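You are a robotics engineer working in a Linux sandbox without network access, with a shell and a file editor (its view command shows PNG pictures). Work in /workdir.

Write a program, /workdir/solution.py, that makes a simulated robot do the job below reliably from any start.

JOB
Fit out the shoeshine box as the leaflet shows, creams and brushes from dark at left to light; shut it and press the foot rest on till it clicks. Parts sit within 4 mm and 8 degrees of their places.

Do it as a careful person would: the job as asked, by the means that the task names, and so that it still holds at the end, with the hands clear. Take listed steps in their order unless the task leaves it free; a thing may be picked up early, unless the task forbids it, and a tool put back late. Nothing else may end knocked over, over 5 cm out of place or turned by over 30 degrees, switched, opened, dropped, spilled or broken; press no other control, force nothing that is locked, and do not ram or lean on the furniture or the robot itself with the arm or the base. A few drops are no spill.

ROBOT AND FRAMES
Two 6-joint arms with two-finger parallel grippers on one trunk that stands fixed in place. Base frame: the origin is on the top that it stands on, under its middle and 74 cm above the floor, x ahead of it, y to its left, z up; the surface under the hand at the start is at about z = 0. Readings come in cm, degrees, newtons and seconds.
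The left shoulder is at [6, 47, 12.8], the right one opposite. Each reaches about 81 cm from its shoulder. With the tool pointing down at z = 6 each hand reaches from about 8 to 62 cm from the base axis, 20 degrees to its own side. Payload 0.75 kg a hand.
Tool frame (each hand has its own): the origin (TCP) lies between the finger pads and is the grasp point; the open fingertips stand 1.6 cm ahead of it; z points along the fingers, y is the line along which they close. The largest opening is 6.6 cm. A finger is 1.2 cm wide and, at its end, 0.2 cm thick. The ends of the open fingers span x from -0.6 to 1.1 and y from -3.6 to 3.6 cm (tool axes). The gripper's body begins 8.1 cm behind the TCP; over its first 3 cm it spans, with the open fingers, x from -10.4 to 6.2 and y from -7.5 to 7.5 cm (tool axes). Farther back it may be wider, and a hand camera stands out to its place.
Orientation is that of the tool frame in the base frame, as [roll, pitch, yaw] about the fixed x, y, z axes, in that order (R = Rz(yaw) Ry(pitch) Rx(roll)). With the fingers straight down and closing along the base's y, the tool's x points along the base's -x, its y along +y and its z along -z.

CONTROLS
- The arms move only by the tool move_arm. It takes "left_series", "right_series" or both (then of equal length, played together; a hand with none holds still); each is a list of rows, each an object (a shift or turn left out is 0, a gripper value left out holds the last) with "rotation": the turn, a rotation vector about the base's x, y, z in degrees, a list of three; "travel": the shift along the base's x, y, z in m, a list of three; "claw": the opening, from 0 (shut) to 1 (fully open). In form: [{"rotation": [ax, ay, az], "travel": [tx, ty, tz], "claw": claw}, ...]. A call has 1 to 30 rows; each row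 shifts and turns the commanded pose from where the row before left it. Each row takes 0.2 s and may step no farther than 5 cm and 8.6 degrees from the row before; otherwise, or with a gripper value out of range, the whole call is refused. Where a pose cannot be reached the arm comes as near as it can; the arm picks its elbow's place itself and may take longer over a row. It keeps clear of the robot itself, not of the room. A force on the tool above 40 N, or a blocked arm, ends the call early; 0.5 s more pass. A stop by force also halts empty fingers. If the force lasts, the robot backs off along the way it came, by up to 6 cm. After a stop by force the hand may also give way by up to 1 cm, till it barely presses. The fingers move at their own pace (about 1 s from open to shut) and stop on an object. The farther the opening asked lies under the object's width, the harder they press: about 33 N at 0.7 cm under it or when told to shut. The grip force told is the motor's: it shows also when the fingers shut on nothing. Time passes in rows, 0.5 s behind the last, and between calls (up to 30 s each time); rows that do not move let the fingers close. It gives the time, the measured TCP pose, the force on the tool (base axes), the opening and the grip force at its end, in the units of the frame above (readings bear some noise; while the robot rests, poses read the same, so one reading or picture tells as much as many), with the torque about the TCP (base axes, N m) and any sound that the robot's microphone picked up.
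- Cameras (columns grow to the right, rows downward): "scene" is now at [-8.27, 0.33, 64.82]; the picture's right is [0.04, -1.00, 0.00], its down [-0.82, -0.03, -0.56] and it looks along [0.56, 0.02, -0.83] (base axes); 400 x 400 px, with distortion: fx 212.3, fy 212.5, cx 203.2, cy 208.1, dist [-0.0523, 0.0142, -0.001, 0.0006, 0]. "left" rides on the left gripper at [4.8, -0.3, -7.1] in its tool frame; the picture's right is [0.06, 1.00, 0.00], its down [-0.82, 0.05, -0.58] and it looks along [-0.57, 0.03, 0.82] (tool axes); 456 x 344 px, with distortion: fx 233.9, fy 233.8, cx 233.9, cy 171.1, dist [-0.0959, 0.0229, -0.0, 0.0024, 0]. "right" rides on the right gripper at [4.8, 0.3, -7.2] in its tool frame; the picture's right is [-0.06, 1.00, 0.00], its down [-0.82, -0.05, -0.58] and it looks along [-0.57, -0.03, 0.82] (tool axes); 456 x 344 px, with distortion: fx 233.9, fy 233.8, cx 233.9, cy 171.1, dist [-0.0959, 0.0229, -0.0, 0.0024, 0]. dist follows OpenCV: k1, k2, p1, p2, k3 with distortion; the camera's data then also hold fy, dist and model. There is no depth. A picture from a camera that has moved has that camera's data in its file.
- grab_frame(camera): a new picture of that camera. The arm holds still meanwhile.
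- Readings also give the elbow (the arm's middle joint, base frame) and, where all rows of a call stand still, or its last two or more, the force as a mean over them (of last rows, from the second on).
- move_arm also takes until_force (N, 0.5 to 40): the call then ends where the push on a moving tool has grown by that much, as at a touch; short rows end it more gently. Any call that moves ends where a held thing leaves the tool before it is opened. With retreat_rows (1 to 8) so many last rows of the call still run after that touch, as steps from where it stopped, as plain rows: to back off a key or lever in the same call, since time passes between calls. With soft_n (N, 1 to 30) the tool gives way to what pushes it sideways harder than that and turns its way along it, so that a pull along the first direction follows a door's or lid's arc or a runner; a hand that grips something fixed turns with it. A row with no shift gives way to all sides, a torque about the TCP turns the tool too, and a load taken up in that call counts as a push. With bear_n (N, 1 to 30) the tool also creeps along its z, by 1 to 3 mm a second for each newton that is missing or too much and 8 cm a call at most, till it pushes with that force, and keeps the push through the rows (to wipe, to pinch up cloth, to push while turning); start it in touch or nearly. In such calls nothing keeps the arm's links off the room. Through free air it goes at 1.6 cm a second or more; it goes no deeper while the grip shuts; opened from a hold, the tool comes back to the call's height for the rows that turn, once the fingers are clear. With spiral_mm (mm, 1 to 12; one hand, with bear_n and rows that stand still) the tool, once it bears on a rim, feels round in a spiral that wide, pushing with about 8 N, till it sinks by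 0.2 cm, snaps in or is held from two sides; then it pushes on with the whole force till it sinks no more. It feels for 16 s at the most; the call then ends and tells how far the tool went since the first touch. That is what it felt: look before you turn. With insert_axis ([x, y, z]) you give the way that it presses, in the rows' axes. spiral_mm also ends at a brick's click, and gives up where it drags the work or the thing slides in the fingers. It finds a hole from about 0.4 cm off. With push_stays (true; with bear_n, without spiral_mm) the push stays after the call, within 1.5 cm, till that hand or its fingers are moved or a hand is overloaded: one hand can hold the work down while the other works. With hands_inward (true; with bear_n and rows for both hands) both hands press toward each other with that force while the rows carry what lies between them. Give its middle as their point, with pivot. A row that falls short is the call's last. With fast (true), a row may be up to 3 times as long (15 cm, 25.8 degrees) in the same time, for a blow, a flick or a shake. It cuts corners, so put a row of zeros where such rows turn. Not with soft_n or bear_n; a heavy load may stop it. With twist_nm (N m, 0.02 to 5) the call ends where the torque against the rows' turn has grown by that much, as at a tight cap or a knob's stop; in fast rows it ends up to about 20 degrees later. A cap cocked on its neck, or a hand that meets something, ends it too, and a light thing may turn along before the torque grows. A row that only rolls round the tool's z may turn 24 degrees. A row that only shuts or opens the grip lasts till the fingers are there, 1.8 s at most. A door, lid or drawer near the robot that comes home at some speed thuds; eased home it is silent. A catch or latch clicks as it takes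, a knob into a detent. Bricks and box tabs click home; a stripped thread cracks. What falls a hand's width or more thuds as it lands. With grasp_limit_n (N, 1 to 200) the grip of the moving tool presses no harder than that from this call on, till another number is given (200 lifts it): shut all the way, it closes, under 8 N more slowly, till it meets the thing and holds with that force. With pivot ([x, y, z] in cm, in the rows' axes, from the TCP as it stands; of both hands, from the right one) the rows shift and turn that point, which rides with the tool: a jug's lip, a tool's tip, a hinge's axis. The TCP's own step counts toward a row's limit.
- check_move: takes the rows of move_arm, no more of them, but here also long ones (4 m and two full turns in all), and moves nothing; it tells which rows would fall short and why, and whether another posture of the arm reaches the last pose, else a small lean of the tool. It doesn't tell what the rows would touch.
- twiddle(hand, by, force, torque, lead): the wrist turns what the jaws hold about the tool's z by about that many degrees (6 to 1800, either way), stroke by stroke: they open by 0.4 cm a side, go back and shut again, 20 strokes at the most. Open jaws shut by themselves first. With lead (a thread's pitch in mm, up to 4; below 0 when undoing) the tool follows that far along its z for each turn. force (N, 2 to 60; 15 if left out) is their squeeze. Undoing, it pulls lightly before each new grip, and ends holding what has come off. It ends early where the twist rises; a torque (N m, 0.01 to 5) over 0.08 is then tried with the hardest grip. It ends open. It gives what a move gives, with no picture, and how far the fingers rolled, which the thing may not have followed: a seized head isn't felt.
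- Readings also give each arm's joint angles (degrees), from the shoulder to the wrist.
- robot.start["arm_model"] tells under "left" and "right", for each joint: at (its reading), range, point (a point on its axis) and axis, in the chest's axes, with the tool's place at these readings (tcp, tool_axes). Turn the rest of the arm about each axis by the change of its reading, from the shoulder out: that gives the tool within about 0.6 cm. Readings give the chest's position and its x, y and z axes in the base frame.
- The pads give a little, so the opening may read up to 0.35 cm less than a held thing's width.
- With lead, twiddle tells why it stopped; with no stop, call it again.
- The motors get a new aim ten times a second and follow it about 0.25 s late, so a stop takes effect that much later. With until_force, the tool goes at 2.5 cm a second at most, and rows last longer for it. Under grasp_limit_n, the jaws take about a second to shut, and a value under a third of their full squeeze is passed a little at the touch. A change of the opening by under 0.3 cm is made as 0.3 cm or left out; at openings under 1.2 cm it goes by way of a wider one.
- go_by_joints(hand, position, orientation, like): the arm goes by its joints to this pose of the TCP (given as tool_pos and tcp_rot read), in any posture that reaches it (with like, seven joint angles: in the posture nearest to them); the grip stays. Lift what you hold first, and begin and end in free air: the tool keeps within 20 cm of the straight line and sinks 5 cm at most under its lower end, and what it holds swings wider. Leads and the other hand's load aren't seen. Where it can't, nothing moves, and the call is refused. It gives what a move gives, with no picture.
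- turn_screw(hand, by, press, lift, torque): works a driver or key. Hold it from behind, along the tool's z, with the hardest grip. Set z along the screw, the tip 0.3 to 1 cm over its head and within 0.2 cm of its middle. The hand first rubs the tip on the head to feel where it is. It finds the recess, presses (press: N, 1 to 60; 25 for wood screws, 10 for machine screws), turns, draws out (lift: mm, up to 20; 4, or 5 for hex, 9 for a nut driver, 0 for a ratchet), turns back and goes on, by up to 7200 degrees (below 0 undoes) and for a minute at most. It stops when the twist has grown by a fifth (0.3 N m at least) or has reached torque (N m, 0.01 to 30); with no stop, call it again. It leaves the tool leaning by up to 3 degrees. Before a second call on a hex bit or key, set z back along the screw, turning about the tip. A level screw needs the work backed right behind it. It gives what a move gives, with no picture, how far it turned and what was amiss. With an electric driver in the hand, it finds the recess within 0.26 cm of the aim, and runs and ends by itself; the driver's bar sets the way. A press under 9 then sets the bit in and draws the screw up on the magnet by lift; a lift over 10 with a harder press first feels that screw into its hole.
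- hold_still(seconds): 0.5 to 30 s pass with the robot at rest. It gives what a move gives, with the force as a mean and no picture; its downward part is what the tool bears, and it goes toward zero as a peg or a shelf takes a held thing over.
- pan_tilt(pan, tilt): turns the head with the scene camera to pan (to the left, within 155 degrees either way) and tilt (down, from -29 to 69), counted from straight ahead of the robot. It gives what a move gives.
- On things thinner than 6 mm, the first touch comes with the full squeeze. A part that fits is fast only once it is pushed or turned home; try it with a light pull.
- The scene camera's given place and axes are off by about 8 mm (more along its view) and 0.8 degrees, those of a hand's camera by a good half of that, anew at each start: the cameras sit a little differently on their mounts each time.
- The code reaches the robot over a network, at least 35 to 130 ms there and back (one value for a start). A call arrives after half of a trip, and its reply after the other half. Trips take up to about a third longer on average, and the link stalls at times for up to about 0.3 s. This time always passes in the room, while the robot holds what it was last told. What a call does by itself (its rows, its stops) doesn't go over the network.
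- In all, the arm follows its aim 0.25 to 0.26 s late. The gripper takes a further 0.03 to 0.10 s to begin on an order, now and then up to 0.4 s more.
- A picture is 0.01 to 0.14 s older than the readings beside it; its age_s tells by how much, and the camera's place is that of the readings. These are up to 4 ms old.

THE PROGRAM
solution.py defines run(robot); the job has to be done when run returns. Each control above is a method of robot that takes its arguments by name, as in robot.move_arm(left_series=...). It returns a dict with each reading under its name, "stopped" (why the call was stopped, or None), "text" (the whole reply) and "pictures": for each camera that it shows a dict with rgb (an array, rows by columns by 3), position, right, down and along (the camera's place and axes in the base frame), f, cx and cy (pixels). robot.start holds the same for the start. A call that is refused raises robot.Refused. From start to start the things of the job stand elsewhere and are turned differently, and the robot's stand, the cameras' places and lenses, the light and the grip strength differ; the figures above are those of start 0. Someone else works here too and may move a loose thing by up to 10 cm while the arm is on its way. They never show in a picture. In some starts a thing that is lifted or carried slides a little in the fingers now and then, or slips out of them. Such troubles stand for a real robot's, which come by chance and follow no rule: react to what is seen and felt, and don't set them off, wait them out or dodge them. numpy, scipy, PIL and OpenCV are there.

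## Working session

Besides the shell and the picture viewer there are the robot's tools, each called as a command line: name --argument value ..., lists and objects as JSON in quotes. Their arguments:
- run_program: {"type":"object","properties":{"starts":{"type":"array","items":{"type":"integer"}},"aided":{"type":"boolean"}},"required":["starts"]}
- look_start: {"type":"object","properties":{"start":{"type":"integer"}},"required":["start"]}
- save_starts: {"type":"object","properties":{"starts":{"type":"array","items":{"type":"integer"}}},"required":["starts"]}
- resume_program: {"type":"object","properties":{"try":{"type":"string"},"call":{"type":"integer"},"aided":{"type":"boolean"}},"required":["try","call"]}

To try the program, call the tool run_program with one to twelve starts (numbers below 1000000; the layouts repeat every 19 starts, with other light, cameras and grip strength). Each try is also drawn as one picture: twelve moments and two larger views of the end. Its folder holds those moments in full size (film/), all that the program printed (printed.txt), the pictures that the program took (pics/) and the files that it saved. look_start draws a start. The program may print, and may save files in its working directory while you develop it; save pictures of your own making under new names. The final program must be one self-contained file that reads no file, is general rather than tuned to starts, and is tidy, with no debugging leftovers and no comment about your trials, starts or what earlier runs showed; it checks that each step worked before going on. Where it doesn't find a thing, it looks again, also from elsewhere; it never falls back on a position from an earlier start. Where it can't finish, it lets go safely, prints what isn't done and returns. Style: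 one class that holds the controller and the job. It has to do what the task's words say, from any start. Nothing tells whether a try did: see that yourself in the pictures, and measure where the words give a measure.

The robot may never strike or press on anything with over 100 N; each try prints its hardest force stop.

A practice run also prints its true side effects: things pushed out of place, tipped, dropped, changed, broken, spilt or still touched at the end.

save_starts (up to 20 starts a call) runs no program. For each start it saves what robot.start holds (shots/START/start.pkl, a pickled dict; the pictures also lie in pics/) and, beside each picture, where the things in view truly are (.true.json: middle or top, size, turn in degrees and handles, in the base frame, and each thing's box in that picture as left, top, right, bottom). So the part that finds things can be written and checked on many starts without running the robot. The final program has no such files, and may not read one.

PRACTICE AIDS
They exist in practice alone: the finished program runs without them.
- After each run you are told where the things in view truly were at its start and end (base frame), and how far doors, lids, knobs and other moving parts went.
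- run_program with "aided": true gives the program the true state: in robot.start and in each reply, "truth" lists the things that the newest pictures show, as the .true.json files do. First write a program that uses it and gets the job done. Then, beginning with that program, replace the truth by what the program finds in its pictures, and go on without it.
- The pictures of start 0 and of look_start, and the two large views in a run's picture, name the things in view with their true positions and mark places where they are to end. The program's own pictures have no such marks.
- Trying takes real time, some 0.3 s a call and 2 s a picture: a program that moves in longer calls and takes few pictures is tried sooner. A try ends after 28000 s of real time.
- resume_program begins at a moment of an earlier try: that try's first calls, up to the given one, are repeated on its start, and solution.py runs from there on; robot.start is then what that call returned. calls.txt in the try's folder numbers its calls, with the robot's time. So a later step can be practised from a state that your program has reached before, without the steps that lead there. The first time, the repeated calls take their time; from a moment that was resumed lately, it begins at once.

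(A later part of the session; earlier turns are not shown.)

```bash
cd /workdir && cat dev/sh.py; for s in 77 81; do echo "== $s"; awk '/^STEP 7/,/^STEP 9/' runs/031_start$s/dev.txt | cut -c1-200 | head -130; done
```

```text
import sys,re
# sh.py RUN START STEP [looks]
L=open(f'/workdir/runs/{sys.argv[1]}_start{sys.argv[2]}/dev.txt').read().split('STEP ')
for st in sys.argv[3].split(','):
  for b in [b for b in L if b.split(' ')[0]==st]:
    on=len(sys.argv)>5
    for l in b.split('\n'):
        on|=l.startswith(' put')
        if not on or l.startswith(('  File','    ~','    r=','    self','Traceback','    job','    ^')): continue
        if l.startswith('  look'):
            if len(sys.argv)<5: continue
            l=re.sub(r'box q(\S+) n\S+ u\S+ \| [a-z ]+? q',r'b\1 q',l)
        l=re.sub(r'\s+',' ',l).replace('[ ','[').replace(' ]',']').replace(', ',' ')
        l=re.sub(r'(?<![0-9])0\.(?=[0-9])','.',l); print(l[:int(110 if '!!' not in l else 420)])
== 77
STEP 7 black brush call 376 clock 639.8 cpu 63
 plan left 5.04 p[63.1 40.5  4. ] z[-0.01 -0.77 -0.64] cam[-0.  -0.6  0.8] [  9.  59.  44. -49.  89. -74.]
  look 380 scene box 0.64 | None None bad: []
  look 381 left box None | q 0.50 [62.97 38.19  0.86  0.03  0.   -0.35] bad: []
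  look 383 left box None | q 0.48 [63.   37.95  0.83  0.16 -0.05 -0.19] bad: []
  shut 385 left 3.9
 holds 385 left width 3.9 miss [ 0.04  0.02  0.01  0.25 -0.16  0.19]
  look 387 left box None | q 0.86 [62.91 37.88  3.96  0.18  0.37 -0.52] bad: []
 way 1.97 p[0.  2.4 3.2] z[ 0.   -0.77 -0.64] cam[ 0.  -0.6  0.8] -> p[ 0.  -2.9  3.7] z[ 0.    0.17 -0.98] cam[0.  1.  0.2] at [41.  0. 14.  4. -9.  7.]
  look 389 left box 0.69 | q 0.86 [41.09  0.39 14.65  3.67 -9.43  6.82] bad: []
 plan right 1.97 p[40.9 -2.8 18.2] z[ 0.14  0.24 -0.96] cam[-0.1  1.   0.2] [ 51.  32.  54.   3.  78. 133.]
  look 392 right box 0.61 | q 0.64 [40.93  0.39 14.58  3.7  -9.35  6.11] bad: []
  look 394 right box 0.64 | q 0.81 [40.91  0.35 14.55  3.63 -9.31  6.13] bad: []
  shut 396 right 3.9
 holds 396 right width 3.9 miss [-0.01 -0.03  0.05 -0.05 -0.03 -0.32]
  look 399 left box 0.70 | q 0.71 [40.91  0.26 14.08  2.75 -8.87  5.9 ] bad: []
 put right [ 0.12  0.    0.71  0.   -6.    0.  ] p[50.3 -9.1  6.2] z[ 0.11  0.18 -0.98] cam[-0.   1.   0.2] [ 39.  43.  57.   5.  69. 127.]
  look 404 left box 0.54 | q 0.59 [-0.09 -0.08  9.18  0.23 -5.76  0.44] bad: []
  wide 405 right black brush q0.77 leap 3.4 [-0.04  0.42 -0.24 -0.38 -0.01  0.14]
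  look 405 right box 0.54 | q 0.77 [-0.1   0.27  8.94 -0.2  -5.7   0.4 ] bad: []
    glide 406 [-0.03  0.23  7.75 -0.18 -5.82  0.27] F [6.3, 4.6, -0.1] 3.9
    glide 407 [ 0.18  0.1   4.7  -0.08 -6.11  0.07] F [6.0, 5.1, 0.5] 3.9
  wide 408 left black brush q0.65 leap 1.2 [ 0.02 -0.53  0.12  0.59  0.15  0.07]
  wide 408 left black brush q0.65 leap 1.2 [ 0.02 -0.53  0.12  0.59  0.15  0.07]
  look 408 left box 0.57 | q 0.65 [ 0.17 -0.43  4.82  0.51 -6.03  0.12] bad: []
  look 409 right box 0.63 | q 0.57 [ 0.15 -0.5   4.81  0.88 -6.03  0.24] bad: []
    glide 410 [ 0.36 -0.32  2.2   0.24 -6.22 -0.15] F [1.0, 0.9, 1.2] 3.9
  look 411 left box 0.58 | q 0.68 [ 0.36 -0.31  2.21  0.34 -6.29 -0.11] bad: []
  wide 412 right black brush q0.70 leap 3.0 [ -0.02  -0.45  -1.12 -10.54   0.1    0.08]
  look 412 right box 0.80 | q 0.70 [  0.49  -0.89   1.03 -10.25  -6.24  -0.76] bad: []
    glide 413 [-0.12  0.16  0.52 -0.16 -5.81  0.05] F [5.1, 5.0, -0.9] 3.9
    glide 414 [ 0.01 -0.14  1.96 -0.35 -6.    0.26] F [-0.2, -0.9, -3.3] 3.9
    glide 415 [ 0.21 -0.    1.25 -0.06 -6.27 -0.04] F [0.6, 1.2, 0.2] 3.9
    glide 416 [-0.   -0.09  1.55 -0.27 -5.81  0.03] F [0.6, -0.1, -3.5] 3.9
    glide 417 [ 0.16 -0.03  0.95  0.23 -6.27 -0.35] F [0.3, 1.1, 1.5] 3.9
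  look 420 left box 0.57 | q 0.71 [-0.06  0.25 -0.01  0.02 -0.02  1.5 ] bad: []
  look 421 right box 0.53 | q 0.54 [-0.1   0.29  0.    0.04 -0.07  1.68] bad: []
  look 426 right box 0.63 | q 0.71 [-0.2   0.36 -0.01 -0.04 -0.01  0.74] bad: []
  look 429 left box 0.64 | q 0.61 [-0.12  0.4  -0.02 -0.02 -0.1   2.04] bad: []
  sits False 1.39 [-0.12  0.4  -0.02 -0.02 -0.1   2.04]
STEP 8 cream brush call 429 clock 729.8 cpu 71
 plan left 1.39 p[55.8 40.2  4.7] z[ 0.   -0.17 -0.98] cam[ 0.   1.  -0.2] [ -4.  34.  76. -11.  70.  90.]
  look 432 scene box 0.65 | None None bad: []
  look 433 left box 0.67 | q 0.71 [55.77 37.97  0.86  0.06 -0.05  0.03] bad: ['dauber']
  look 435 left box 0.69 | q 0.69 [55.77 37.96  0.85  0.   -0.11 -0.  ] bad: ['lid']
  shut 440 left 3.9
 holds 440 left width 3.9 miss [ 0.01  0.08 -0.05 -0.97  0.31 -0.47]
  look 442 left box 0.71 | q 0.61 [55.58 38.08  3.83  0.05  0.7   0.23] bad: ['lid']
 put left [ 0.12  0.    0.71  0.   -6.    0.  ] p[50.3  8.4  6.2] z[ 0.1  -0.17 -0.98] cam[ 0.   1.  -0.2] [-40.  45.  53.  -4.  72.  53.]
  look 446 right box 0.56 | q 0.53 [ 0.01 -0.24  9.1  -0.3  -6.2  -0.32] bad: []
  look 447 left box 0.57 | q 0.66 [-0.06 -0.28  9.1  -0.29 -6.34 -0.35] bad: []
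    glide 448 [-0.01  0.21  7.11  0.77 -5.07  0.08] F [3.4, -2.7, 1.5] 3.9
    glide 449 [ 0.21  0.09  4.51  0.35 -5.77  0.24] F [7.1, -7.1, 0.1] 3.9
  look 450 right box 0.58 | q 0.66 [ 0.21  0.14  4.52  0.64 -5.9   0.33] bad: []
  look 451 left box 0.59 | q 0.72 [ 0.14  0.18  4.52  0.61 -6.07  0.37] bad: []
    glide 452 [ 0.02 -0.11  2.29 -0.26 -5.98  0.13] F [0.0, -2.4, 0.9] 3.9
  look 453 right box 0.60 | q 0.68 [ 0.02 -0.09  2.31 -0.17 -6.05  0.16] bad: []
  look 454 left box 0.54 | q 0.86 [-0.06 -0.03  2.31 -0.17 -6.08  0.19] bad: []
    glide 455 [ 0.08 -0.02  1.12 -0.42 -6.23 -0.08] F [0.2, -1.3, 0.8] 3.9
  look 458 right box 0.61 | q 0.79 [-0.02  0.08  0.01  0.07 -0.06 -0.17] bad: []
  look 459 left box 0.63 | q 0.92 [-0.04  0.08  0.    0.1  -0.06 -0.2 ] bad: []
  sits True 0.31 [-0.04  0.08  0.    0.1  -0.06 -0.2 ]
  look 463 right box 0.55 | None None bad: []
  look 467 left box 0.66 | None None bad: []
STEP 7 black brush call 467 clock 794.9 cpu 76
  look 470 right box 0.60 | q 0.79 [-0.18  0.95 -0.07 -0.58 -0.05  0.89] bad: ['cream brush', 'short divider']
  look 473 left box 0.67 | q 0.67 [-0.11  0.71 -0.04 -0.59 -0.06  1.57] bad: ['white cream']
  sits False 2.45 [-0.11  0.71 -0.04 -0.59 -0.06  1.57]
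STEP 9 lid call 473 clock 814.5 cpu 78
== 81
STEP 7 black brush call 450 clock 843.1 cpu 79
 plan left 5.33 p[63.4 40.9  4.4] z[ 0.06 -0.86 -0.5 ] cam[-0.   0.5 -0.9] [ 11.  59.  48. -59.  88. 109.]
  look 455 scene box 0.67 | None None bad: []
  look 456 left box 0.64 | q 0.62 [63.34 37.66  0.89 -0.22 -0.02 -0.54] bad: []
  look 458 left box 0.62 | q 0.82 [63.32 37.6   0.88 -0.31  0.   -0.49] bad: []
## Setback: the fingers do not get around the black brush
   at take_hold < pick_up < fetch < do_step < work
RECOVER 462
 forget 464 black brush [63.3 37.6  0.9 -0.3  0.  -0.5]
  look 465 scene box 0.67 | None None bad: []
  look 468 left box 0.70 | None None bad: []
  hint [63.4 37.7  2.6]
  look 471 left box None | None None bad: ['foot rest']
  hint [63.4 37.7  2.6]
  look 473 left box None | None None bad: []
 adopt 473 left black brush [63.4 37.8  0.9  0.   0.   0.3] together sc348 c[63.4 37.8  2.6] tilt 0 TRUE [([63.2, 37.5, 2.6], 0)]
STEP 7 black brush call 473 clock 895.6 cpu 93
 plan left 4.98 p[63.4 41.2  4. ] z[ 0.   -0.77 -0.64] cam[ 0.  -0.6  0.8] [  9.  59.  43. -49.  89. -75.]
  look 476 scene box 0.68 | None None bad: []
  look 477 left box None | q 0.76 [63.37 37.65  0.88  0.06  0.01  0.61] bad: []
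  look 479 left box None | q 0.75 [63.39 37.52  0.86  0.19  0.02  0.38] bad: []
  shut 483 left 3.89
 holds 483 left width 3.89 miss [-0.06 -0.01 -0.04 -0.35 -0.07 -0.57]
  look 485 left box None | q 0.85 [63.33 37.57  3.32  0.15  0.21 -0.05] bad: []
 way 2.15 p[0.  3.2 3.3] z[ 0.   -0.77 -0.64] cam[-0.  -0.6  0.8] -> p[ 0.  -4.   3.8] z[ 0. -0. -1.] cam[ 0.  1. -0.] at [41. -8. 14.  4. -9.  7.]
  look 487 left box 0.74 | q 0.86 [41.36 -8.01 14.54  3.52 -8.71  6.67] bad: []
  look 489 right box 0.63 | q 0.50 [41.2  -7.89 14.69  4.82 -8.6   6.76] bad: []
  look 490 left box 0.75 | q 0.84 [41.34 -7.91 14.77  4.64 -8.67  6.85] bad: []
 plan right 2.15 p[ 41.3 -12.2  18.2] z[ 0.15  0.09 -0.99] cam[-0.1  1.   0.1] [ 46.  21.  71.  -2.  79. 129.]
  look 494 right box 0.65 | q 0.66 [41.23 -7.77 14.77  4.66 -8.61  6.66] bad: []
  look 496 right box 0.67 | q 0.67 [41.24 -7.77 14.75  4.82 -8.57  6.4 ] bad: []
  shut 501 right 3.89
 holds 501 right width 3.89 miss [ 0.1   0.06 -0.25 -0.57  0.22 -0.18]
  look 504 left box 0.74 | q 0.73 [41.28 -8.03 14.71  2.71 -8.07  6.34] bad: []
 put right [ 0.12  0.    0.71  0.   -6.    0.  ] p[ 50.7 -10.7   5.9] z[ 0.11  0.03 -0.99] cam[0. 1. 0.] [ 40.  46.  51.  -3.  77. 131.]
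  look 509 left box 0.63 | q 0.64 [ 0.39 -0.2   9.03 -0.05 -6.33  0.24] bad: []
  look 510 right box 0.61 | q 0.65 [ 0.28 -0.22  9.04 -0.26 -6.37  0.2 ] bad: []
    glide 511 [ 0.09 -0.05  7.79 -0.38 -5.57 -0.09] F [3.4, 2.7, -0.9] 3.89
    glide 512 [-0.05 -0.04  4.42 -0.07 -5.65 -0.1 ] F [7.7, 4.3, 0.1] 3.89
  look 513 left box 0.67 | q 0.65 [-0.05 -0.02  4.39  0.11 -5.59 -0.07] bad: []
  look 514 right box 0.57 | q 0.61 [-0.12 -0.06  4.42  0.01 -5.74 -0.09] bad: []
    glide 515 [ 0.17  0.06  2.25  0.37 -6.34 -0.09] F [1.5, 0.5, 0.7] 3.89
  look 516 left box 0.67 | q 0.73 [ 0.16  0.05  2.2   0.5  -6.33 -0.05] bad: []
  look 517 right box 0.67 | q 0.56 [ 0.06  0.01  2.18  0.44 -6.47 -0.04] bad: []
    glide 518 [ 0.03 -0.1   0.91 -0.11 -5.96 -0.  ] F [-3.9, -3.5, 0.5] 3.89
    glide 519 [ 0.21  0.02  2.11 -0.21 -5.96 -0.06] F [-5.4, -4.9, -0.8] 3.89
    glide 520 [ 0.27  0.25  0.81 -0.02 -5.85 -0.09] F [-1.8, -0.5, 0.9] 3.89
    glide 521 [-0.08 -0.04  1.41 -0.44 -5.38 -0.06] F [4.8, 4.9, -0.7] 3.89
    glide 522 [-0.05  0.04  0.69  0.2  -6.05  0.07] F [6.0, 5.1, 0.4] 3.89
    glide 523 [-0.06  0.06  2.01 -0.   -5.77  0.32] F [0.2, -0.6, -1.5] 3.89
    glide 524 [ 0.09  0.11  1.    0.01 -5.97  0.4 ] F [-1.7, -0.3, 1.2] 3.89
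  look 527 left box 0.67 | q 0.70 [-0.1   0.34  0.    0.04  0.1   0.06] bad: []
  look 528 right box 0.65 | q 0.72 [-0.09  0.46  0.01 -0.05  0.1   0.07] bad: []
  look 532 right box 0.58 | q 0.62 [-0.03  0.4   0.01 -0.09  0.03  0.42] bad: []
  look 535 left box 0.67 | q 0.67 [-0.06  0.42  0.   -0.07 -0.1   0.36] bad: []
  sits False 1.42 [-0.06  0.42  0.   -0.07 -0.1   0.36]
STEP 8 cream brush call 535 clock 999.6 cpu 102
 plan left 1.39 p[56.1 39.9  4.7] z[ 0.   -0.17 -0.98] cam[-0.   1.  -0.2] [ -4.  34.  75. -11.  71.  89.]
  look 538 scene box 0.69 | None None bad: []
  look 539 left box 0.73 | q 0.71 [56.12 37.67  0.88 -0.   -0.03  0.19] bad: []
  look 541 left box 0.74 | q 0.70 [56.13 37.67  0.87 -0.07 -0.05  0.2 ] bad: []
  shut 546 left 3.89
 holds 546 left width 3.89 miss [-0.14  0.17 -0.12 -0.34  0.12 -0.54]
  look 548 left box 0.74 | q 0.61 [55.83 37.71  3.69 -0.24  0.56  0.87] bad: []
 put left [ 0.12  0.    0.71  0.   -6.    0.  ] p[50.7  7.8  6.1] z[ 0.1  -0.16 -0.98] cam[ 0.   1.  -0.2] [-40.  47.  50.  -4.  73.  53.]
  look 551 right box 0.66 | q 0.38 [ 0.04 -0.51  9.15 -2.01 -5.61 -0.65] bad: []
  look 552 left box 0.68 | q 0.64 [ 0.17 -0.4   9.09 -1.33 -5.78 -0.39] bad: []
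    glide 553 [ 0.13  0.21  7.56  0.4  -5.44  0.23] F [7.4, -7.4, 1.1] 3.89
    glide 554 [ 0.14  0.23  4.54  0.1  -5.92  0.51] F [6.1, -5.2, -0.7] 3.89
  look 555 right box 0.66 | q 0.66 [ 0.19  0.32  4.63  0.48 -6.02  0.51] bad: []
  look 556 left box 0.59 | q 0.72 [ 0.17  0.39  4.6   0.78 -5.97  0.55] bad: []
    glide 557 [-0.04 -0.2   2.54 -0.52 -6.2  -0.59] F [0.4, -0.3, 0.3] 3.89
  look 558 right box 0.68 | q 0.71 [-0.03 -0.17  2.56 -0.41 -6.35 -0.6 ] bad: []
  look 559 left box 0.56 | q 0.75 [-0.03 -0.1   2.53 -0.16 -6.36 -0.55] bad: []
    glide 560 [ 0.03 -0.01  0.86  0.02 -6.12 -0.08] F [1.8, -0.4, 0.8] 3.89
  look 563 right box 0.69 | q 0.91 [-0.02  0.18  0.    0.    0.    0.36] bad: []
  look 564 left box 0.66 | q 0.93 [-0.06  0.19 -0.01  0.05 -0.02  0.5 ] bad: []
  sits True 0.66 [-0.06  0.19 -0.01  0.05 -0.02  0.5 ]
  look 567 right box 0.68 | None None bad: []
  look 571 left box 0.72 | None None bad: []
STEP 0 long divider call 571 clock 1057.5 cpu 108
  look 574 right box 0.59 | q 0.75 [ 0.05 -0.22  0.29 -0.25  0.37  0.14] bad: []
  sits True 0.71 [ 0.05 -0.22  0.29 -0.25  0.37  0.14]
STEP 7 black brush call 574 clock 1067.5 cpu 108
  look 577 left box 0.67 | q 0.74 [-0.04  0.38 -0.02 -0.1  -0.1   0.19] bad: []
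  look 580 right box 0.58 | q 0.70 [-0.13  0.39 -0.03  0.   -0.02 -0.74] bad: []
  sits False 1.37 [-0.13  0.39 -0.03  0.   -0.02 -0.74]
STEP 9 lid call 580 clock 1087.4 cpu 110
```

```bash
cd /workdir && cat src/h_skill.py | sed -n 1,330p
```

```text
    # -------------------------------------------------------------- planning

    def seat_of(self, step):
        _, support, place = STEPS[step]
        return self.place_of(self.thing(support)) @ place

    def rise_for(self, step):
        """How high over its seat a part is clear of the box."""
        kind, _, place = STEPS[step]
        return 9.6 - place[2, 3] if place[2, 3] < 1 else HANDLING[kind].gate + 2.2

    def lift_for(self, thing, T):
        """How far a part is lifted straight up from a pose: out of its stand, or out of the box."""
        box = self.thing("box")
        inside = (np.abs(apply(inv(self.place_of(box)) @ T, thing.body.centre)[0]) < box.body.half)[:2].all()
        return max(3.2, 10.5 - apply(T, thing.body.corners)[:, 2].min()) if inside else 3.2

    def whim(self, shape_of):
        """Random extra costs, so that a step that went wrong is tried in another way."""
        return self.random.uniform(0, 0.4 * self.setbacks, np.shape(shape_of))

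    def placing(self, arm, thing, step, grips, widths):
        return placing_cost(arm, thing.kind, self.seat_of(step), self.rise_for(step), grips, widths,
                            self.bodies(thing))

    def way_costs(self, thing, step, starts):
        """For each arm and grasp: the cost of starting with it and getting the part to its seat."""
        table, copies = grasps(thing.kind), len(HANDLING[thing.kind].turns)
        latest = [self.placing(arm, thing, step, table.poses, table.widths)[0] + table.costs for arm in self.arms]
        totals = starts + np.tile(latest, copies)
        for passes in range(1, 4):
            if totals.min() < starts.min() + passes * HANDOVER_COST + 0.5:
                break
            latest = [relay_cost(thing.kind, costs) for costs in latest[::-1]]
            totals = np.minimum(totals, starts + np.tile(latest, copies))
        return totals + self.whim(totals)

    def plan_pick(self, thing, step, T):
        """The arm and the grasp with which a part gets from a pose to a step's seat, if any, most easily."""
        table, lift = all_grasps(thing.kind), self.lift_for(thing, T)
        costs, tools = zip(*(picking_cost(arm, T @ table.poses, table.widths, self.bodies(thing), lift)
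                             for arm in self.arms))
        costs = np.array(costs)
        totals = costs + table.costs + self.whim(costs) if step is None else self.way_costs(thing, step, costs)
        side, k = np.unravel_index(totals.argmin(), totals.shape)
        return SimpleNamespace(cost=totals.min(), thing=thing, arm=self.arms[side], grip=table.poses[k],
                               width=table.widths[k], tool=inv(T) @ tools[side][k], lift=lift)

    def plan_handover(self, thing, step):
        """Where the other hand takes over the held part, and with which grasp."""
        table, giver, grip = all_grasps(thing.kind), thing.parent, inv(thing.local)
        sharing = sharing_cost(grip, giver.width, table.poses, table.widths)
        costs = self.way_costs(thing, step, np.array([sharing + (np.inf if arm is giver else 0)
                                                      for arm in self.arms])).min(0)
        places = apply(self.place_of(self.thing("box")), np.array(spots((-6, 1), (-8, 0, 8), (17, 22))))
        best = SimpleNamespace(cost=np.inf)
        for k in varied(table.poses, costs, 20):
            if costs[k] + 0.7 < best.cost:
                extra, part = meeting(thing.body, giver, grip, giver.other, table.poses[k], places, self.bodies(thing))
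                if costs[k] + extra < best.cost:
                    best = SimpleNamespace(cost=costs[k] + extra, part=part, thing=thing, arm=giver.other,
                                           grip=table.poses[k], tool=table.poses[k], width=table.widths[k])
        return best

    # ---------------------------------------------------------------- skills

    def take_hold(self, plan):
        """Bring the fingers around a part, shut them, and make sure that they hold it."""
        arm, thing, planned = plan.arm, plan.thing, plan.thing.local

        def aim(back):
            return backed(self.place_of(thing) @ plan.tool, back)

        self.set_opening(arm, self.opening_for(aim(0), plan.width, self.obstacles(arm, thing)))
        self.travel(arm, solve(arm, aim(STANDOFF)))
        if not self.is_arm(thing.parent):
            self.look(self.head)
        for back in (STANDOFF / 2, 0):
            self.loosen(thing, lying(thing.body, self.place_of(thing), (0.1, 0.1, 0.03, 0.3, 0.3, 0.8)))
            self.look(arm.eye, thing)
            self.check_scene()
            if self.is_arm(thing.parent) and has_slid(thing, planned, 1.6):
                raise RuntimeError(f"the {thing.kind} has slid in the fingers")
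            self.glide(arm, aim(back))
        flat = np.ptp(apply(self.place_of(thing), thing.body.corners)[:, 2]) < 1 and thing.parent is None
        for allowed in (1.8, 1.0, 0.7):
            error = (apply(aim(0), PINCH) - apply(arm.pose, PINCH))[0]
            if norm(error) > allowed:
                self.glide(arm, backed(arm.pose, STANDOFF / 2))
                raise RuntimeError(f"the fingers do not get around the {thing.kind}")
            if norm(error) > 0.15:
                self.nudge(arm, 0.8 * error)
        if flat:
            self.nudge(arm, -0.6 * Z)
        held = inv(arm.pose) @ self.place_of(thing)
        self.set_opening(arm, 0)
        if not max(plan.width - 0.5, 0.12) < arm.width < plan.width + 0.4:
            self.set_opening(arm, min(plan.width + 1, WIDEST))
            raise RuntimeError(f"the fingers missed the {thing.kind}")
        return held

    def attach(self, plan, held):
        """The pads have centred the part and turned it square to them."""
        arm, thing = plan.arm, plan.thing
        middle, closing = apply(held @ plan.grip, PINCH)[0], (held @ plan.grip)[:3, 1]
        square = motion(np.r_[0, 0, 0, np.degrees(np.cross(closing, Y))])
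        thing.local = shifted(square @ shifted(held, -middle), middle * (1, 0, 1))
        self.reset(thing, arm, thing.local, in_hand(thing, 0.12, 2, 0.7))
        arm.held, arm.grip_width, self.clicked = thing, arm.width, False

    def handiest(self, kind, step=None):
        """The cheapest plan for any of the loose parts of a kind."""
        loose = [thing for thing in self.things if thing.kind == kind and thing.step is None]
        return min((self.plan_pick(thing, step, self.place_of(thing)) for thing in loose), key=lambda plan: plan.cost)

    def fetch(self, step):
        """Take a part for a step; if it lies awkwardly, it is first set down elsewhere."""
        kind = STEPS[step][0]
        plan = self.handiest(kind, step)
        if plan.cost >= HANDLING[kind].awkward:
            self.set_down(self.pick_up(self.handiest(kind), step).parent, step)
            self.recover()
            plan = self.handiest(kind, step)
        return self.pick_up(plan, step)

    def pick_up(self, plan, step):
        self.reached_for = plan.thing
        if np.isinf(plan.cost):
            raise RuntimeError(f"no way to get the {plan.thing.kind} to its place")
        self.park(plan.arm.other)
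        self.attach(plan, self.take_hold(plan))
        self.reached_for = None
        self.lift(plan.arm, plan.lift)
        self.look(plan.arm.eye, plan.thing)
        if plan.thing.quality == 0:
            self.lift(plan.arm, 5)
            self.watch(plan.thing, step, [self.place_of(plan.thing)])
        return plan.thing

    def carry(self, arm, target):
        """Bring the held part to a pose; it may slide in the fingers on the way."""
        self.travel(arm, solve(arm, target @ inv(arm.held.local)))
        self.loosen(arm.held, in_hand(arm.held, 0.2, 2.5, 0.15))

    def hand_over(self, thing, step):
        """Pass a part to the other hand, unless it is seen to have slid in the fingers."""
        giver, planned, plan = thing.parent, thing.local, self.plan_handover(thing, step)
        if np.isinf(plan.cost):
            self.set_down(giver, step)
            raise RuntimeError(f"no way to hand over the {thing.kind}")
        self.park(plan.arm)
        self.carry(giver, plan.part)
        self.look(giver.eye, thing)
        if self.setbacks or not thing.quality:
            self.watch(thing, step, [plan.part])
        if has_slid(thing, planned):
            return
        self.attach(plan, self.take_hold(plan))
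        giver.held = None
        self.set_opening(giver, max(giver.width + 1.3, 1.5))
        self.glide(giver, backed(giver.pose, STANDOFF))
        self.look(giver.eye, thing)
        self.park(giver)

    def set_down(self, arm, step=None):
        """Put the held part on a free patch of the board, from where it can be taken to its seat."""
        thing, count, board = arm.held, 10000, self.place_of(self.thing("board"))
        places = apply(board, self.random.uniform((-11, -37, 0.2), (11, 37, 1.5), (count, 3))) + BOARD_TOP * Z
        parts = pose(turn(2, self.random.uniform(0, 360, count))) @ self.random.choice(rests_of(thing.kind), count)
        parts = shifted(parts, places)
        tools, obstacles = parts @ inv(thing.local), self.bodies(thing) + [(BESIDE_BOARD, board)]
        overhang = (np.abs(apply(inv(board) @ parts, thing.body.corners)) - SHAPES["board"].half)[..., :2].max((1, 2))
        costs = (strain(clearance(obstacles[2:], parts, outline(thing.body, 40), 4), 0.7, 4)
                 + reach_cost(arm, [tools, shifted(tools, 6 * Z)], arm.width + 1, obstacles, (0.1, 0.8))
                 + 3 * places[:, 2] - parts[:, 2, 2] + 0.4 * np.maximum(overhang, 0))
        costs[np.argsort(costs)[300:]] = np.inf
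        left = np.isfinite(costs)
        costs[left] += strain(gap_between(obstacles[2:-1], thing.body, parts[left], 2), 0.7, 2)
        choices = varied(tools, costs, 10, 9)
        if not len(choices):
            raise RuntimeError(f"no room to set down the {thing.kind}")
        if step is not None:
            costs[choices] += [2 * min(self.plan_pick(thing, step, T).cost, 20) for T in parts[choices]]
        best = choices[costs[choices].argmin()]
        self.park(arm.other)
        self.carry(arm, shifted(parts[best], 6 * Z))
        self.glide(arm, tools[best])
        arm.held = None
        self.forget(thing)
        self.set_opening(arm, min(arm.width + 1.3, WIDEST))
        self.lift(arm, 6)

    def watch_posts(self, arm, thing, parts):
        """Poses for the free hand, the best first, from which its camera tells most about a held part."""
        hands = [(body, T @ inv(thing.local)) for T in parts
                 for body in (fingers_shape(round(arm.other.width + 1, 1)), link_shape(PALM))]
        obstacles = (self.obstacles(arm) + hands + [(thing.body, T) for T in parts]
                     + [(BESIDE_BOARD, self.place_of(self.thing("board")))])
        tools = viewpoints(arm.eye.local, apply(parts[0], thing.body.centre * 0.5)[0],
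                           norm(thing.body.half) * 0.6 + np.array([13, 17, 22]), (25, 40, 55, 68))
        cost = reach_cost(arm, [tools.reshape(-1, 4, 4)], WIDEST, obstacles, (2.5, 4.5)).reshape(tools.shape[:2])
        cost += 0.002 * norm(solve(arm, tools) - arm.angles) + self.whim(cost)
        tools, cost = tools[np.arange(len(cost)), cost.argmin(1)], cost.min(1)
        scene, choices = self.bodies(thing) + hands[:2], varied(tools, cost, 30, 5)
        slopes = np.vstack([adjoint(at(*-corner))[:3] for corner in foot_corners(thing.body)])
        known = np.linalg.inv(in_hand(thing, 0.3, 3, 1.5))
        totals = np.full(len(cost), np.inf)
        for k in choices:
            W = inv(tools[k] @ arm.eye.local)
            others = [(body, W @ T) for body, T in scene] + [(fingers_shape(WIDEST), inv(arm.eye.local))]
            edges = trace(arm.lens, thing.body, W @ parts[0], others)
            doubt = np.linalg.inv(known + (edges.jacobian.T * np.minimum(edges.length * 0.02, 0.2)) @ edges.jacobian)
            totals[k] = cost[k] + 15 * np.sqrt(np.trace(slopes @ doubt @ slopes.T) / 4)
        return tools[varied(tools, totals, 4, 12)]

    def watch(self, thing, step, parts):
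        """Look at a held part from the side; the free hand stays where it can follow it to some poses."""
        arm = thing.parent
        self.set_opening(arm.other, WIDEST)
        for tool in self.watch_posts(arm.other, thing, parts):
            if self.route_to(arm.other, solve(arm.other, tool)) is not None:
                self.travel(arm.other, solve(arm.other, tool))
                self.look_with_both(arm, thing)
                if thing.quality:
                    return
        self.set_down(arm, step)
        raise RuntimeError(f"the {thing.kind} is not to be made out in the fingers")

    def look_with_both(self, arm, thing):
        """Look from the side and from the hand that has the part; the view from the side counts."""
        self.look(arm.other.eye, thing, keen=True)
        quality = thing.quality
        self.look(arm.eye, thing)
        thing.quality = thing.quality if quality is None else quality

    def jostle(self, thing):
        """A held part has touched its seat: it may have turned in the fingers, bent the arm and shoved the box."""
        self.loosen(thing, in_hand(thing, 0.05, 2))
        self.loosen(thing.parent, np.diag(0.3 * DRIFT))
        self.loosen(self.thing("box"), spread((0.15, 0.15, 0, 0, 0, 0.6)))

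    def heights(self, thing, step):
        """How high over its seat the corners of a part's foot are."""
        return apply(inv(self.seat_of(step)) @ self.place_of(thing), foot_corners(thing.body))[:, 2]

    def aim(self, thing, step, release, height):
        """The tool pose that holds a part at a height over its seat."""
        return self.seat_of(step) @ shifted(release, (height - release[2, 3]) * Z) @ inv(thing.local)

    def release_for(self, thing, step):
        """The pose, on its seat, in which the hand can let go of a part as it holds it, or None."""
        arm = thing.parent
        cost, release = self.placing(arm, thing, step, inv(thing.local)[None], np.array([arm.width + 0.1]))
        return release[0] if np.isfinite(cost[0]) else None

    def deliver(self, thing, step):
        """Get a held part onto its seat, by way of the other hand if need be."""
        put_in = self.work_in if HANDLING[thing.kind].gate else self.lower
        for _ in range(7):
            release = self.release_for(thing, step)
            if release is None:
                self.hand_over(thing, step)
            elif self.line_up(thing, step, release) and put_in(thing, step, release):
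                return self.let_go(thing, step, release)
        self.set_down(thing.parent, step)
        raise RuntimeError(f"no good hold on the {thing.kind}")

    def still_fits(self, thing, step, release, planned):
        """Whether the hand can go on with a part that may have slid in the fingers."""
        if not has_slid(thing, planned):
            return True
        arm = thing.parent
        stations = [self.aim(thing, step, release, height)[None] for height in (release[2, 3], self.rise_for(step))]
        return np.isfinite(reach_cost(arm, stations, arm.width + 0.3, self.bodies(thing), (-0.05, 0.6))[0])

    def line_up(self, thing, step, release):
        """Bring a part over its seat under both cameras; False if it has slid too far in the fingers."""
        arm, rules, rise, drop = thing.parent, HANDLING[thing.kind], self.rise_for(step), release[2, 3]
        inward = np.sign(inv(STEPS[step][2])[1, 3]) * Y
        entry = min((shifted(release @ at(yaw=askew), shift * inward) for shift, askew in rules.entries),
                    key=lambda T: posture_cost(solve(arm, self.aim(thing, step, T, rise))))
        planned = thing.local
        self.park(arm.other)
        self.carry(arm, self.aim(thing, step, entry, rise) @ thing.local)
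        self.watch(thing, step, [self.seat_of(step) @ shifted(release, (height - drop) * Z)
                                 for height in (max(rules.gate, drop) + 1, drop, rise)])
        self.check_scene()
        if not self.still_fits(thing, step, release, planned):
            return False
        if norm(twist(inv(self.place_of(thing)) @ self.seat_of(step) @ entry) / (0.4, 0.4, np.inf, 2, 2, 5)) > 1:
            self.glide(arm, self.aim(thing, step, entry, rise - 0.5))
        if np.any(rules.entries):
            self.glide(arm, self.aim(thing, step, entry, rules.gate + 1.4))
        return True

    def lower(self, thing, step, release):
        """Lower a part that has room around its seat; False if it has slid too far in the fingers."""
        arm, drop, planned = thing.parent, release[2, 3], thing.local
        for height in (4, 1.3):
            self.glide(arm, self.aim(thing, step, release, drop + height))
            self.look_with_both(arm, thing)
            if not self.still_fits(thing, step, release, planned):
                return self.withdraw(thing, step)
        self.settle(arm, self.aim(thing, step, release, drop + 0.1))
        return True

    def withdraw(self, thing, step):
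        """Lift a held part clear of its seat again."""
        self.lift(thing.parent, max(self.rise_for(step) - self.heights(thing, step).min(), 1))
        self.loosen(thing, self.stray(thing))
        self.look_with_both(thing.parent, thing)
        return False

    def work_in(self, thing, step, release):
        """Get a part into its groove or hole, or False if it slides; further tries aim a little to the side."""
        planned = thing.local
        for attempt in range(4):
            aside = turn(2, self.random.uniform(0, 360)) @ X * 0.06 * attempt
            if self.feel_in(thing, step, shifted(release, aside)):
                return True
            if self.tilt(thing, step, release) > 8 or not self.still_fits(thing, step, release, planned):
                return self.withdraw(thing, step)
        self.withdraw(thing, step)
        raise RuntimeError(f"the {thing.kind} does not go in")

    def tilt(self, thing, step, release):
        return angle_between(self.place_of(thing)[:3, 2], (self.seat_of(step) @ release)[:3, 2])

    def feel_in(self, thing, step, release):
```

```bash
cd /workdir && cat src/h_skill.py | sed -n 331,562p; cat dev/b1.py
```

```text
        """Wiggle a part down under a light push; tells whether it went in."""
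        arm, gate, drop = thing.parent, HANDLING[thing.kind].gate, release[2, 3]
        self.glide(arm, self.aim(thing, step, release, gate + 1.5))
        self.look_with_both(arm, thing)
        if self.tilt(thing, step, release) > 8:
            return False
        self.glide(arm, self.aim(thing, step, release, gate + 1.0))
        self.nudge(arm, (self.aim(thing, step, release, gate + 0.6) - arm.pose)[:3, 3] * 0.7)
        push, stalls, inside, heights = 0.0, 0, False, self.heights(thing, step)
        while stalls < (2 if inside else 5) and not (inside and heights.mean() < drop + 0.35):
            depth = min(PUSH, max(heights.mean() - drop, 0) + (0.2 if inside else 0.8))
            twirl = min(stalls, 2) * (-1) ** stalls * np.degrees(0.06 / max(*thing.body.half[:2], 2))
            self.wiggle(arm, self.aim(thing, step, release, heights.mean() - depth + push), twirl)
            progress = heights.mean() - self.heights(thing, step).mean()
            push, stalls = max(depth - progress, 0), stalls + (progress < 0.3)
            if not inside and (self.heights(thing, step).max() < gate + 0.35 or progress < 0.3):
                self.jostle(thing)
                self.look_with_both(arm, thing)
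                if self.tilt(thing, step, release) > 8 or not thing.quality and stalls > 2:
                    return False
            heights = self.heights(thing, step)
            wedged = stalls > 1 and heights.max() < gate - 0.35 and heights.min() < gate - 1.2
            inside |= bool(thing.quality) and (heights.max() < max(gate - 0.65, 0.25) or wedged)
        if push > heights.mean() - drop + 0.3:
            self.nudge(arm, (push - heights.mean() + drop) * Z)
        self.jostle(thing)
        return inside

    def unsettle(self, thing):
        """A part that has been let go may have shifted; only one in a groove or hole may stick."""
        sticks = bool(HANDLING[thing.kind].gate)
        self.loosen(thing, spread((0.15, 0.15, 0.4, 1.5, 1.5, 1.5) if sticks else (0.2, 0.2, 0.03, 0.3, 0.3, 2)))

    def let_go(self, thing, step, release):
        """Open the fingers and lift them clear; the part is expected to sink onto its seat."""
        arm, (_, support, place) = thing.parent, STEPS[step]
        clear = self.aim(thing, step, release, self.rise_for(step))
        local = inv(self.seat_of(step)) @ self.place_of(thing)
        slack = at(*local[:2, 3], 0, np.degrees(np.arctan2(local[1, 0], local[0, 0])))
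        seated = place if HANDLING[thing.kind].gate else place @ slack
        opening = self.opening_for(arm.pose, arm.width + 0.1, self.bodies(thing))
        arm.held, thing.step = None, step
        self.reset(thing, self.thing(support), seated, np.zeros((6, 6)))
        self.unsettle(thing)
        self.set_opening(arm, opening)
        self.lift(arm, (clear - arm.pose)[2, 3])
        self.look_with_both(arm, thing)

    def point_at(self, thing, spot, depth):
        """Bring shut fingertips just over a spot of a thing; gives the arm, which has room to push this deep."""
        leans = turn(2, np.arange(0, 360, 20))[:, None] @ turn(1, 180 - np.arange(0, 50, 7))
        leans = (leans.reshape(-1, 1, 3, 3) @ turn(2, np.arange(0, 360, 30))).reshape(-1, 3, 3)
        tools = pose(leans, apply(self.place_of(thing), spot)[0]) @ at(*-TIP)
        costs = np.array([reach_cost(arm, [shifted(tools, h * Z) for h in (0.8, 4)], 1, self.bodies(thing), (0.1, 1))
                          + posture_cost(solve(arm, shifted(tools, -depth * Z))) for arm in self.arms])
        costs += 0.05 * angle_between(leans[:, :, 2], -Z) + self.whim(costs)
        if np.isinf(costs.min()):
            raise RuntimeError(f"no way to press on the {thing.kind}")
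        side, k = np.unravel_index(costs.argmin(), costs.shape)
        arm, tool = self.arms[side], inv(self.place_of(thing)) @ tools[k]
        self.draw_back(arm)
        self.park(arm.other)
        self.set_opening(arm, 2)
        self.travel(arm, solve(arm, shifted(self.place_of(thing) @ tool, 4 * Z)))
        self.look(arm.eye, thing)
        self.set_opening(arm, 0)
        for height in (1.5, 0.5):
            self.glide(arm, shifted(self.place_of(thing) @ tool, height * Z))
        return arm

    def press(self, thing, spot, depth):
        """Push straight down on a spot of a thing, till it clicks or by some depth."""
        arm, pushed = self.point_at(thing, spot, depth), -0.5
        while pushed < depth and not self.clicked:
            self.nudge(arm, -0.5 * Z)
            pushed += 0.5
        self.nudge(arm, (pushed + 4) * Z)
        self.loosen(thing, spread((0.05, 0.05, 0.4, 1.5, 1.5, 0.5)))
        self.loosen(self.thing("box"), spread((0.15, 0.15, 0, 0, 0, 0.6)))

    # --------------------------------------------------------------- the job

    def offset(self, thing, step):
        """The shift of a part's middle from its place on a seat, and its turn."""
        turns = HANDLING[thing.kind].turns
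        T = inv(self.seat_of(step)) @ self.place_of(thing) @ turns
        T = T[np.argmax(T[:, 0, 0])]
        T = T @ flip_toward(thing.body, T, at())
        return apply(T, thing.body.centre)[0] - thing.body.centre, twist(T)[3:] * (1, 1, len(turns) == 1)

    def misplacement(self, thing):
        """How far a part is off its seat, as a share of what is allowed."""
        shift, turned = self.offset(thing, thing.step)
        return max(norm(shift * (1, 1, 0.8)) / (0.45 if HANDLING[thing.kind].gate else 0.3), norm(turned) / 7)

    def part_at(self, step):
        """The part that has been put on a step's seat or has fallen onto it, if any."""
        kind, support, _ = STEPS[step]
        for thing in [thing for thing in self.things if thing.kind == kind and thing.parent is None]:
            shift, turned = self.offset(thing, step)
            if norm(shift[:2]) < 0.8 and shift[2] < max(HANDLING[kind].gate - 0.3, 0.3) and norm(turned) < 12:
                base, thing.step = self.thing(support), step
                self.reset(thing, base, inv(self.place_of(base)) @ thing.local, 0.1 * self.stray(thing))
        return next((thing for thing in self.things if thing.step == step), None)

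    def sits_well(self, thing):
        """Whether a part is seen on its seat; if not at once, it is looked at from elsewhere."""
        sights = 0
        for attempt in range(3):
            sights += bool(thing.quality)
            if thing.quality and self.misplacement(thing) < 1:
                return True
            if attempt < 2:
                self.unsettle(thing)
                self.go_and_see(self.seat_of(thing.step)[:3, 3] + thing.body.centre, thing)
        if not sights:
            self.forget(thing)
            raise RuntimeError(f"the {thing.kind} is not on its seat")
        return self.misplacement(thing) < 1

    def see_home(self, thing):
        """Check a part that has been let go; press it down if it sticks, or if it has to click."""
        well = self.sits_well(thing)
        heights = self.heights(thing, thing.step)
        if thing.kind == "foot rest" and heights.max() < 0.9:
            if not self.clicked:
                self.press(thing, np.array([0, 0, 2.1]), 5.5)
            if not self.clicked:
                raise RuntimeError("the foot rest has not clicked")
            well = True
        elif not well and heights.mean() > 0.3 and heights.max() < HANDLING[thing.kind].gate - 0.1:
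            end = foot_corners(thing.body)[heights.argmax()] * (0, 0.5 * ("divider" in thing.kind), 0)
            self.press(thing, end + 2 * thing.body.centre * Z, heights.max() + 1.5)
            thing.quality = None
            well = self.sits_well(thing)
        off = self.misplacement(thing)
        if well or self.setbacks >= 2 * off:
            return
        if off > 3 or np.isfinite(self.plan_pick(thing, thing.step, self.place_of(thing)).cost):
            thing.step = None
            raise RuntimeError(f"the {thing.kind} does not sit right")

    def inspect(self, steps):
        """Look the parts of some steps over once more; a step whose part has shifted is taken up again."""
        parts, box = [thing for thing in self.things if thing.step in steps], self.place_of(self.thing("box"))
        for thing in parts:
            self.unsettle(thing)
        for side in (-7, 7):
            self.go_and_see(apply(box, np.array([0, side, 4]))[0])
        self.done -= {thing.step for thing in parts if self.misplacement(thing) > 1.2}

    def do_step(self, step):
        thing = self.part_at(step)
        if thing is None:
            held = [arm.held for arm in self.arms if arm.held]
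            thing = held[0] if held else self.fetch(step)
            self.deliver(thing, step)
        self.see_home(thing)
        self.done.add(step)
        if self.inspections and self.done >= set(self.inspections[0]):
            self.inspect(self.inspections.pop(0))

    def recover(self):
        """Get the hands clear and find out where things are."""
        if len(self.things) == 1:
            self.raise_arms()
        for arm in sorted(self.arms, key=lambda each: each.held is not None):
            self.draw_back(arm)
        for arm in sorted(self.arms, key=lambda each: each.held is not None):
            self.park(arm)
        if not self.surveyed:
            return self.survey()
        for thing in self.things[1:]:
            if thing.step is None:
                self.loosen(thing, 0.1 * self.stray(thing))
        if self.reached_for:
            self.forget(self.reached_for)
            self.reached_for = None
        self.look(self.head)
        self.take_stock()

    def work(self):
        in_order = False
        while len(self.done) < len(STEPS):
            try:
                if not in_order or self.in_doubt():
                    self.recover()
                in_order = False
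                self.do_step(min(set(range(len(STEPS))) - self.done))
                in_order, self.setbacks = True, 0
            except self.troubles as trouble:
                print("Setback:", trouble)
                in_order, self.setbacks = False, self.setbacks + 1
                if self.setbacks > SETBACKS:
                    return

    def withdraw_hands(self):
        """Set down whatever is still held, and bring both hands clear."""
        for _ in range(3):
            try:
                for arm in self.arms:
                    self.draw_back(arm)
                for arm in self.arms:
                    if arm.held:
                        self.set_down(arm)
                        self.draw_back(arm)
                for arm in self.arms:
                    self.park(arm)
                return
            except self.troubles as trouble:
                print("Setback:", trouble)

    def report(self):
        offsets = {thing.step: self.offset(thing, thing.step) for thing in self.things
                   if thing.step in self.done and not thing.parent.lost and self.misplacement(thing) < 1.3}
        for step, (kind, _, _) in enumerate(STEPS):
            if step not in offsets:
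                print(f"Not done: the {kind} is not in its place.")
        if len(offsets) == len(STEPS):
            shifts, turns = np.array([offsets[step] for step in range(len(STEPS))]).swapaxes(0, 1)
            measures = {"mm aside": 10 * norm(shifts[:, :2]), "mm high": 10 * shifts[:, 2], "degrees": norm(turns)}
            print("Done. The worst offsets seen: " + ", ".join(
                f"{values.max():.1f} {name} ({STEPS[values.argmax()][0]})" for name, values in measures.items()))

    def run(self):
        self.work()
        self.withdraw_hands()
        self.report()


def run(robot):
    ShoeshineJob(robot).run()
import re,glob,sys,numpy as np
np.set_printoptions(precision=2,suppress=True,linewidth=200)
def v(l): return np.array(re.search(r'\[([^\]]*)\]',l).group(1).split(),float)
R={}
for f in sorted(glob.glob('/workdir/runs/%s_start*/dev.txt'%sys.argv[1])):
    st=None
    for l in open(f):
        if l.startswith('STEP'): st=int(l.split()[1]); put=g=None; n=0
        elif l.startswith(' put'): put=v(l); n=0
        elif l.strip().startswith('glide'): g=v(l); n+=1
        elif l.startswith('  sits') and put is not None and g is not None and 4<=st<=8:
            R.setdefault(st,[]).append((f.split('/')[3],put,g,v(l),n)); put=None
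for st,r in sorted(R.items()):
    P,G,S=(np.array([x[k] for x in r]) for k in (1,2,3))
    print(st,len(r),'miss at release',(G-P)[:,:3].mean(0),(G-P)[:,:3].std(0),'final',S[:,:2].mean(0),S[:,:2].std(0),'shift',(S-G)[:,:2].mean(0),(S-G)[:,:2].std(0),'max %.2f'%np.linalg.norm(S[:,:2],axis=1).max())
    if len(sys.argv)>2 and st>=7:
        for n,p,g,s,k in r: print('   ',n,p[[0,2,4]],'at',g[[0,1,2,3,4,5]],'->',s[[0,1,5]],k)
```

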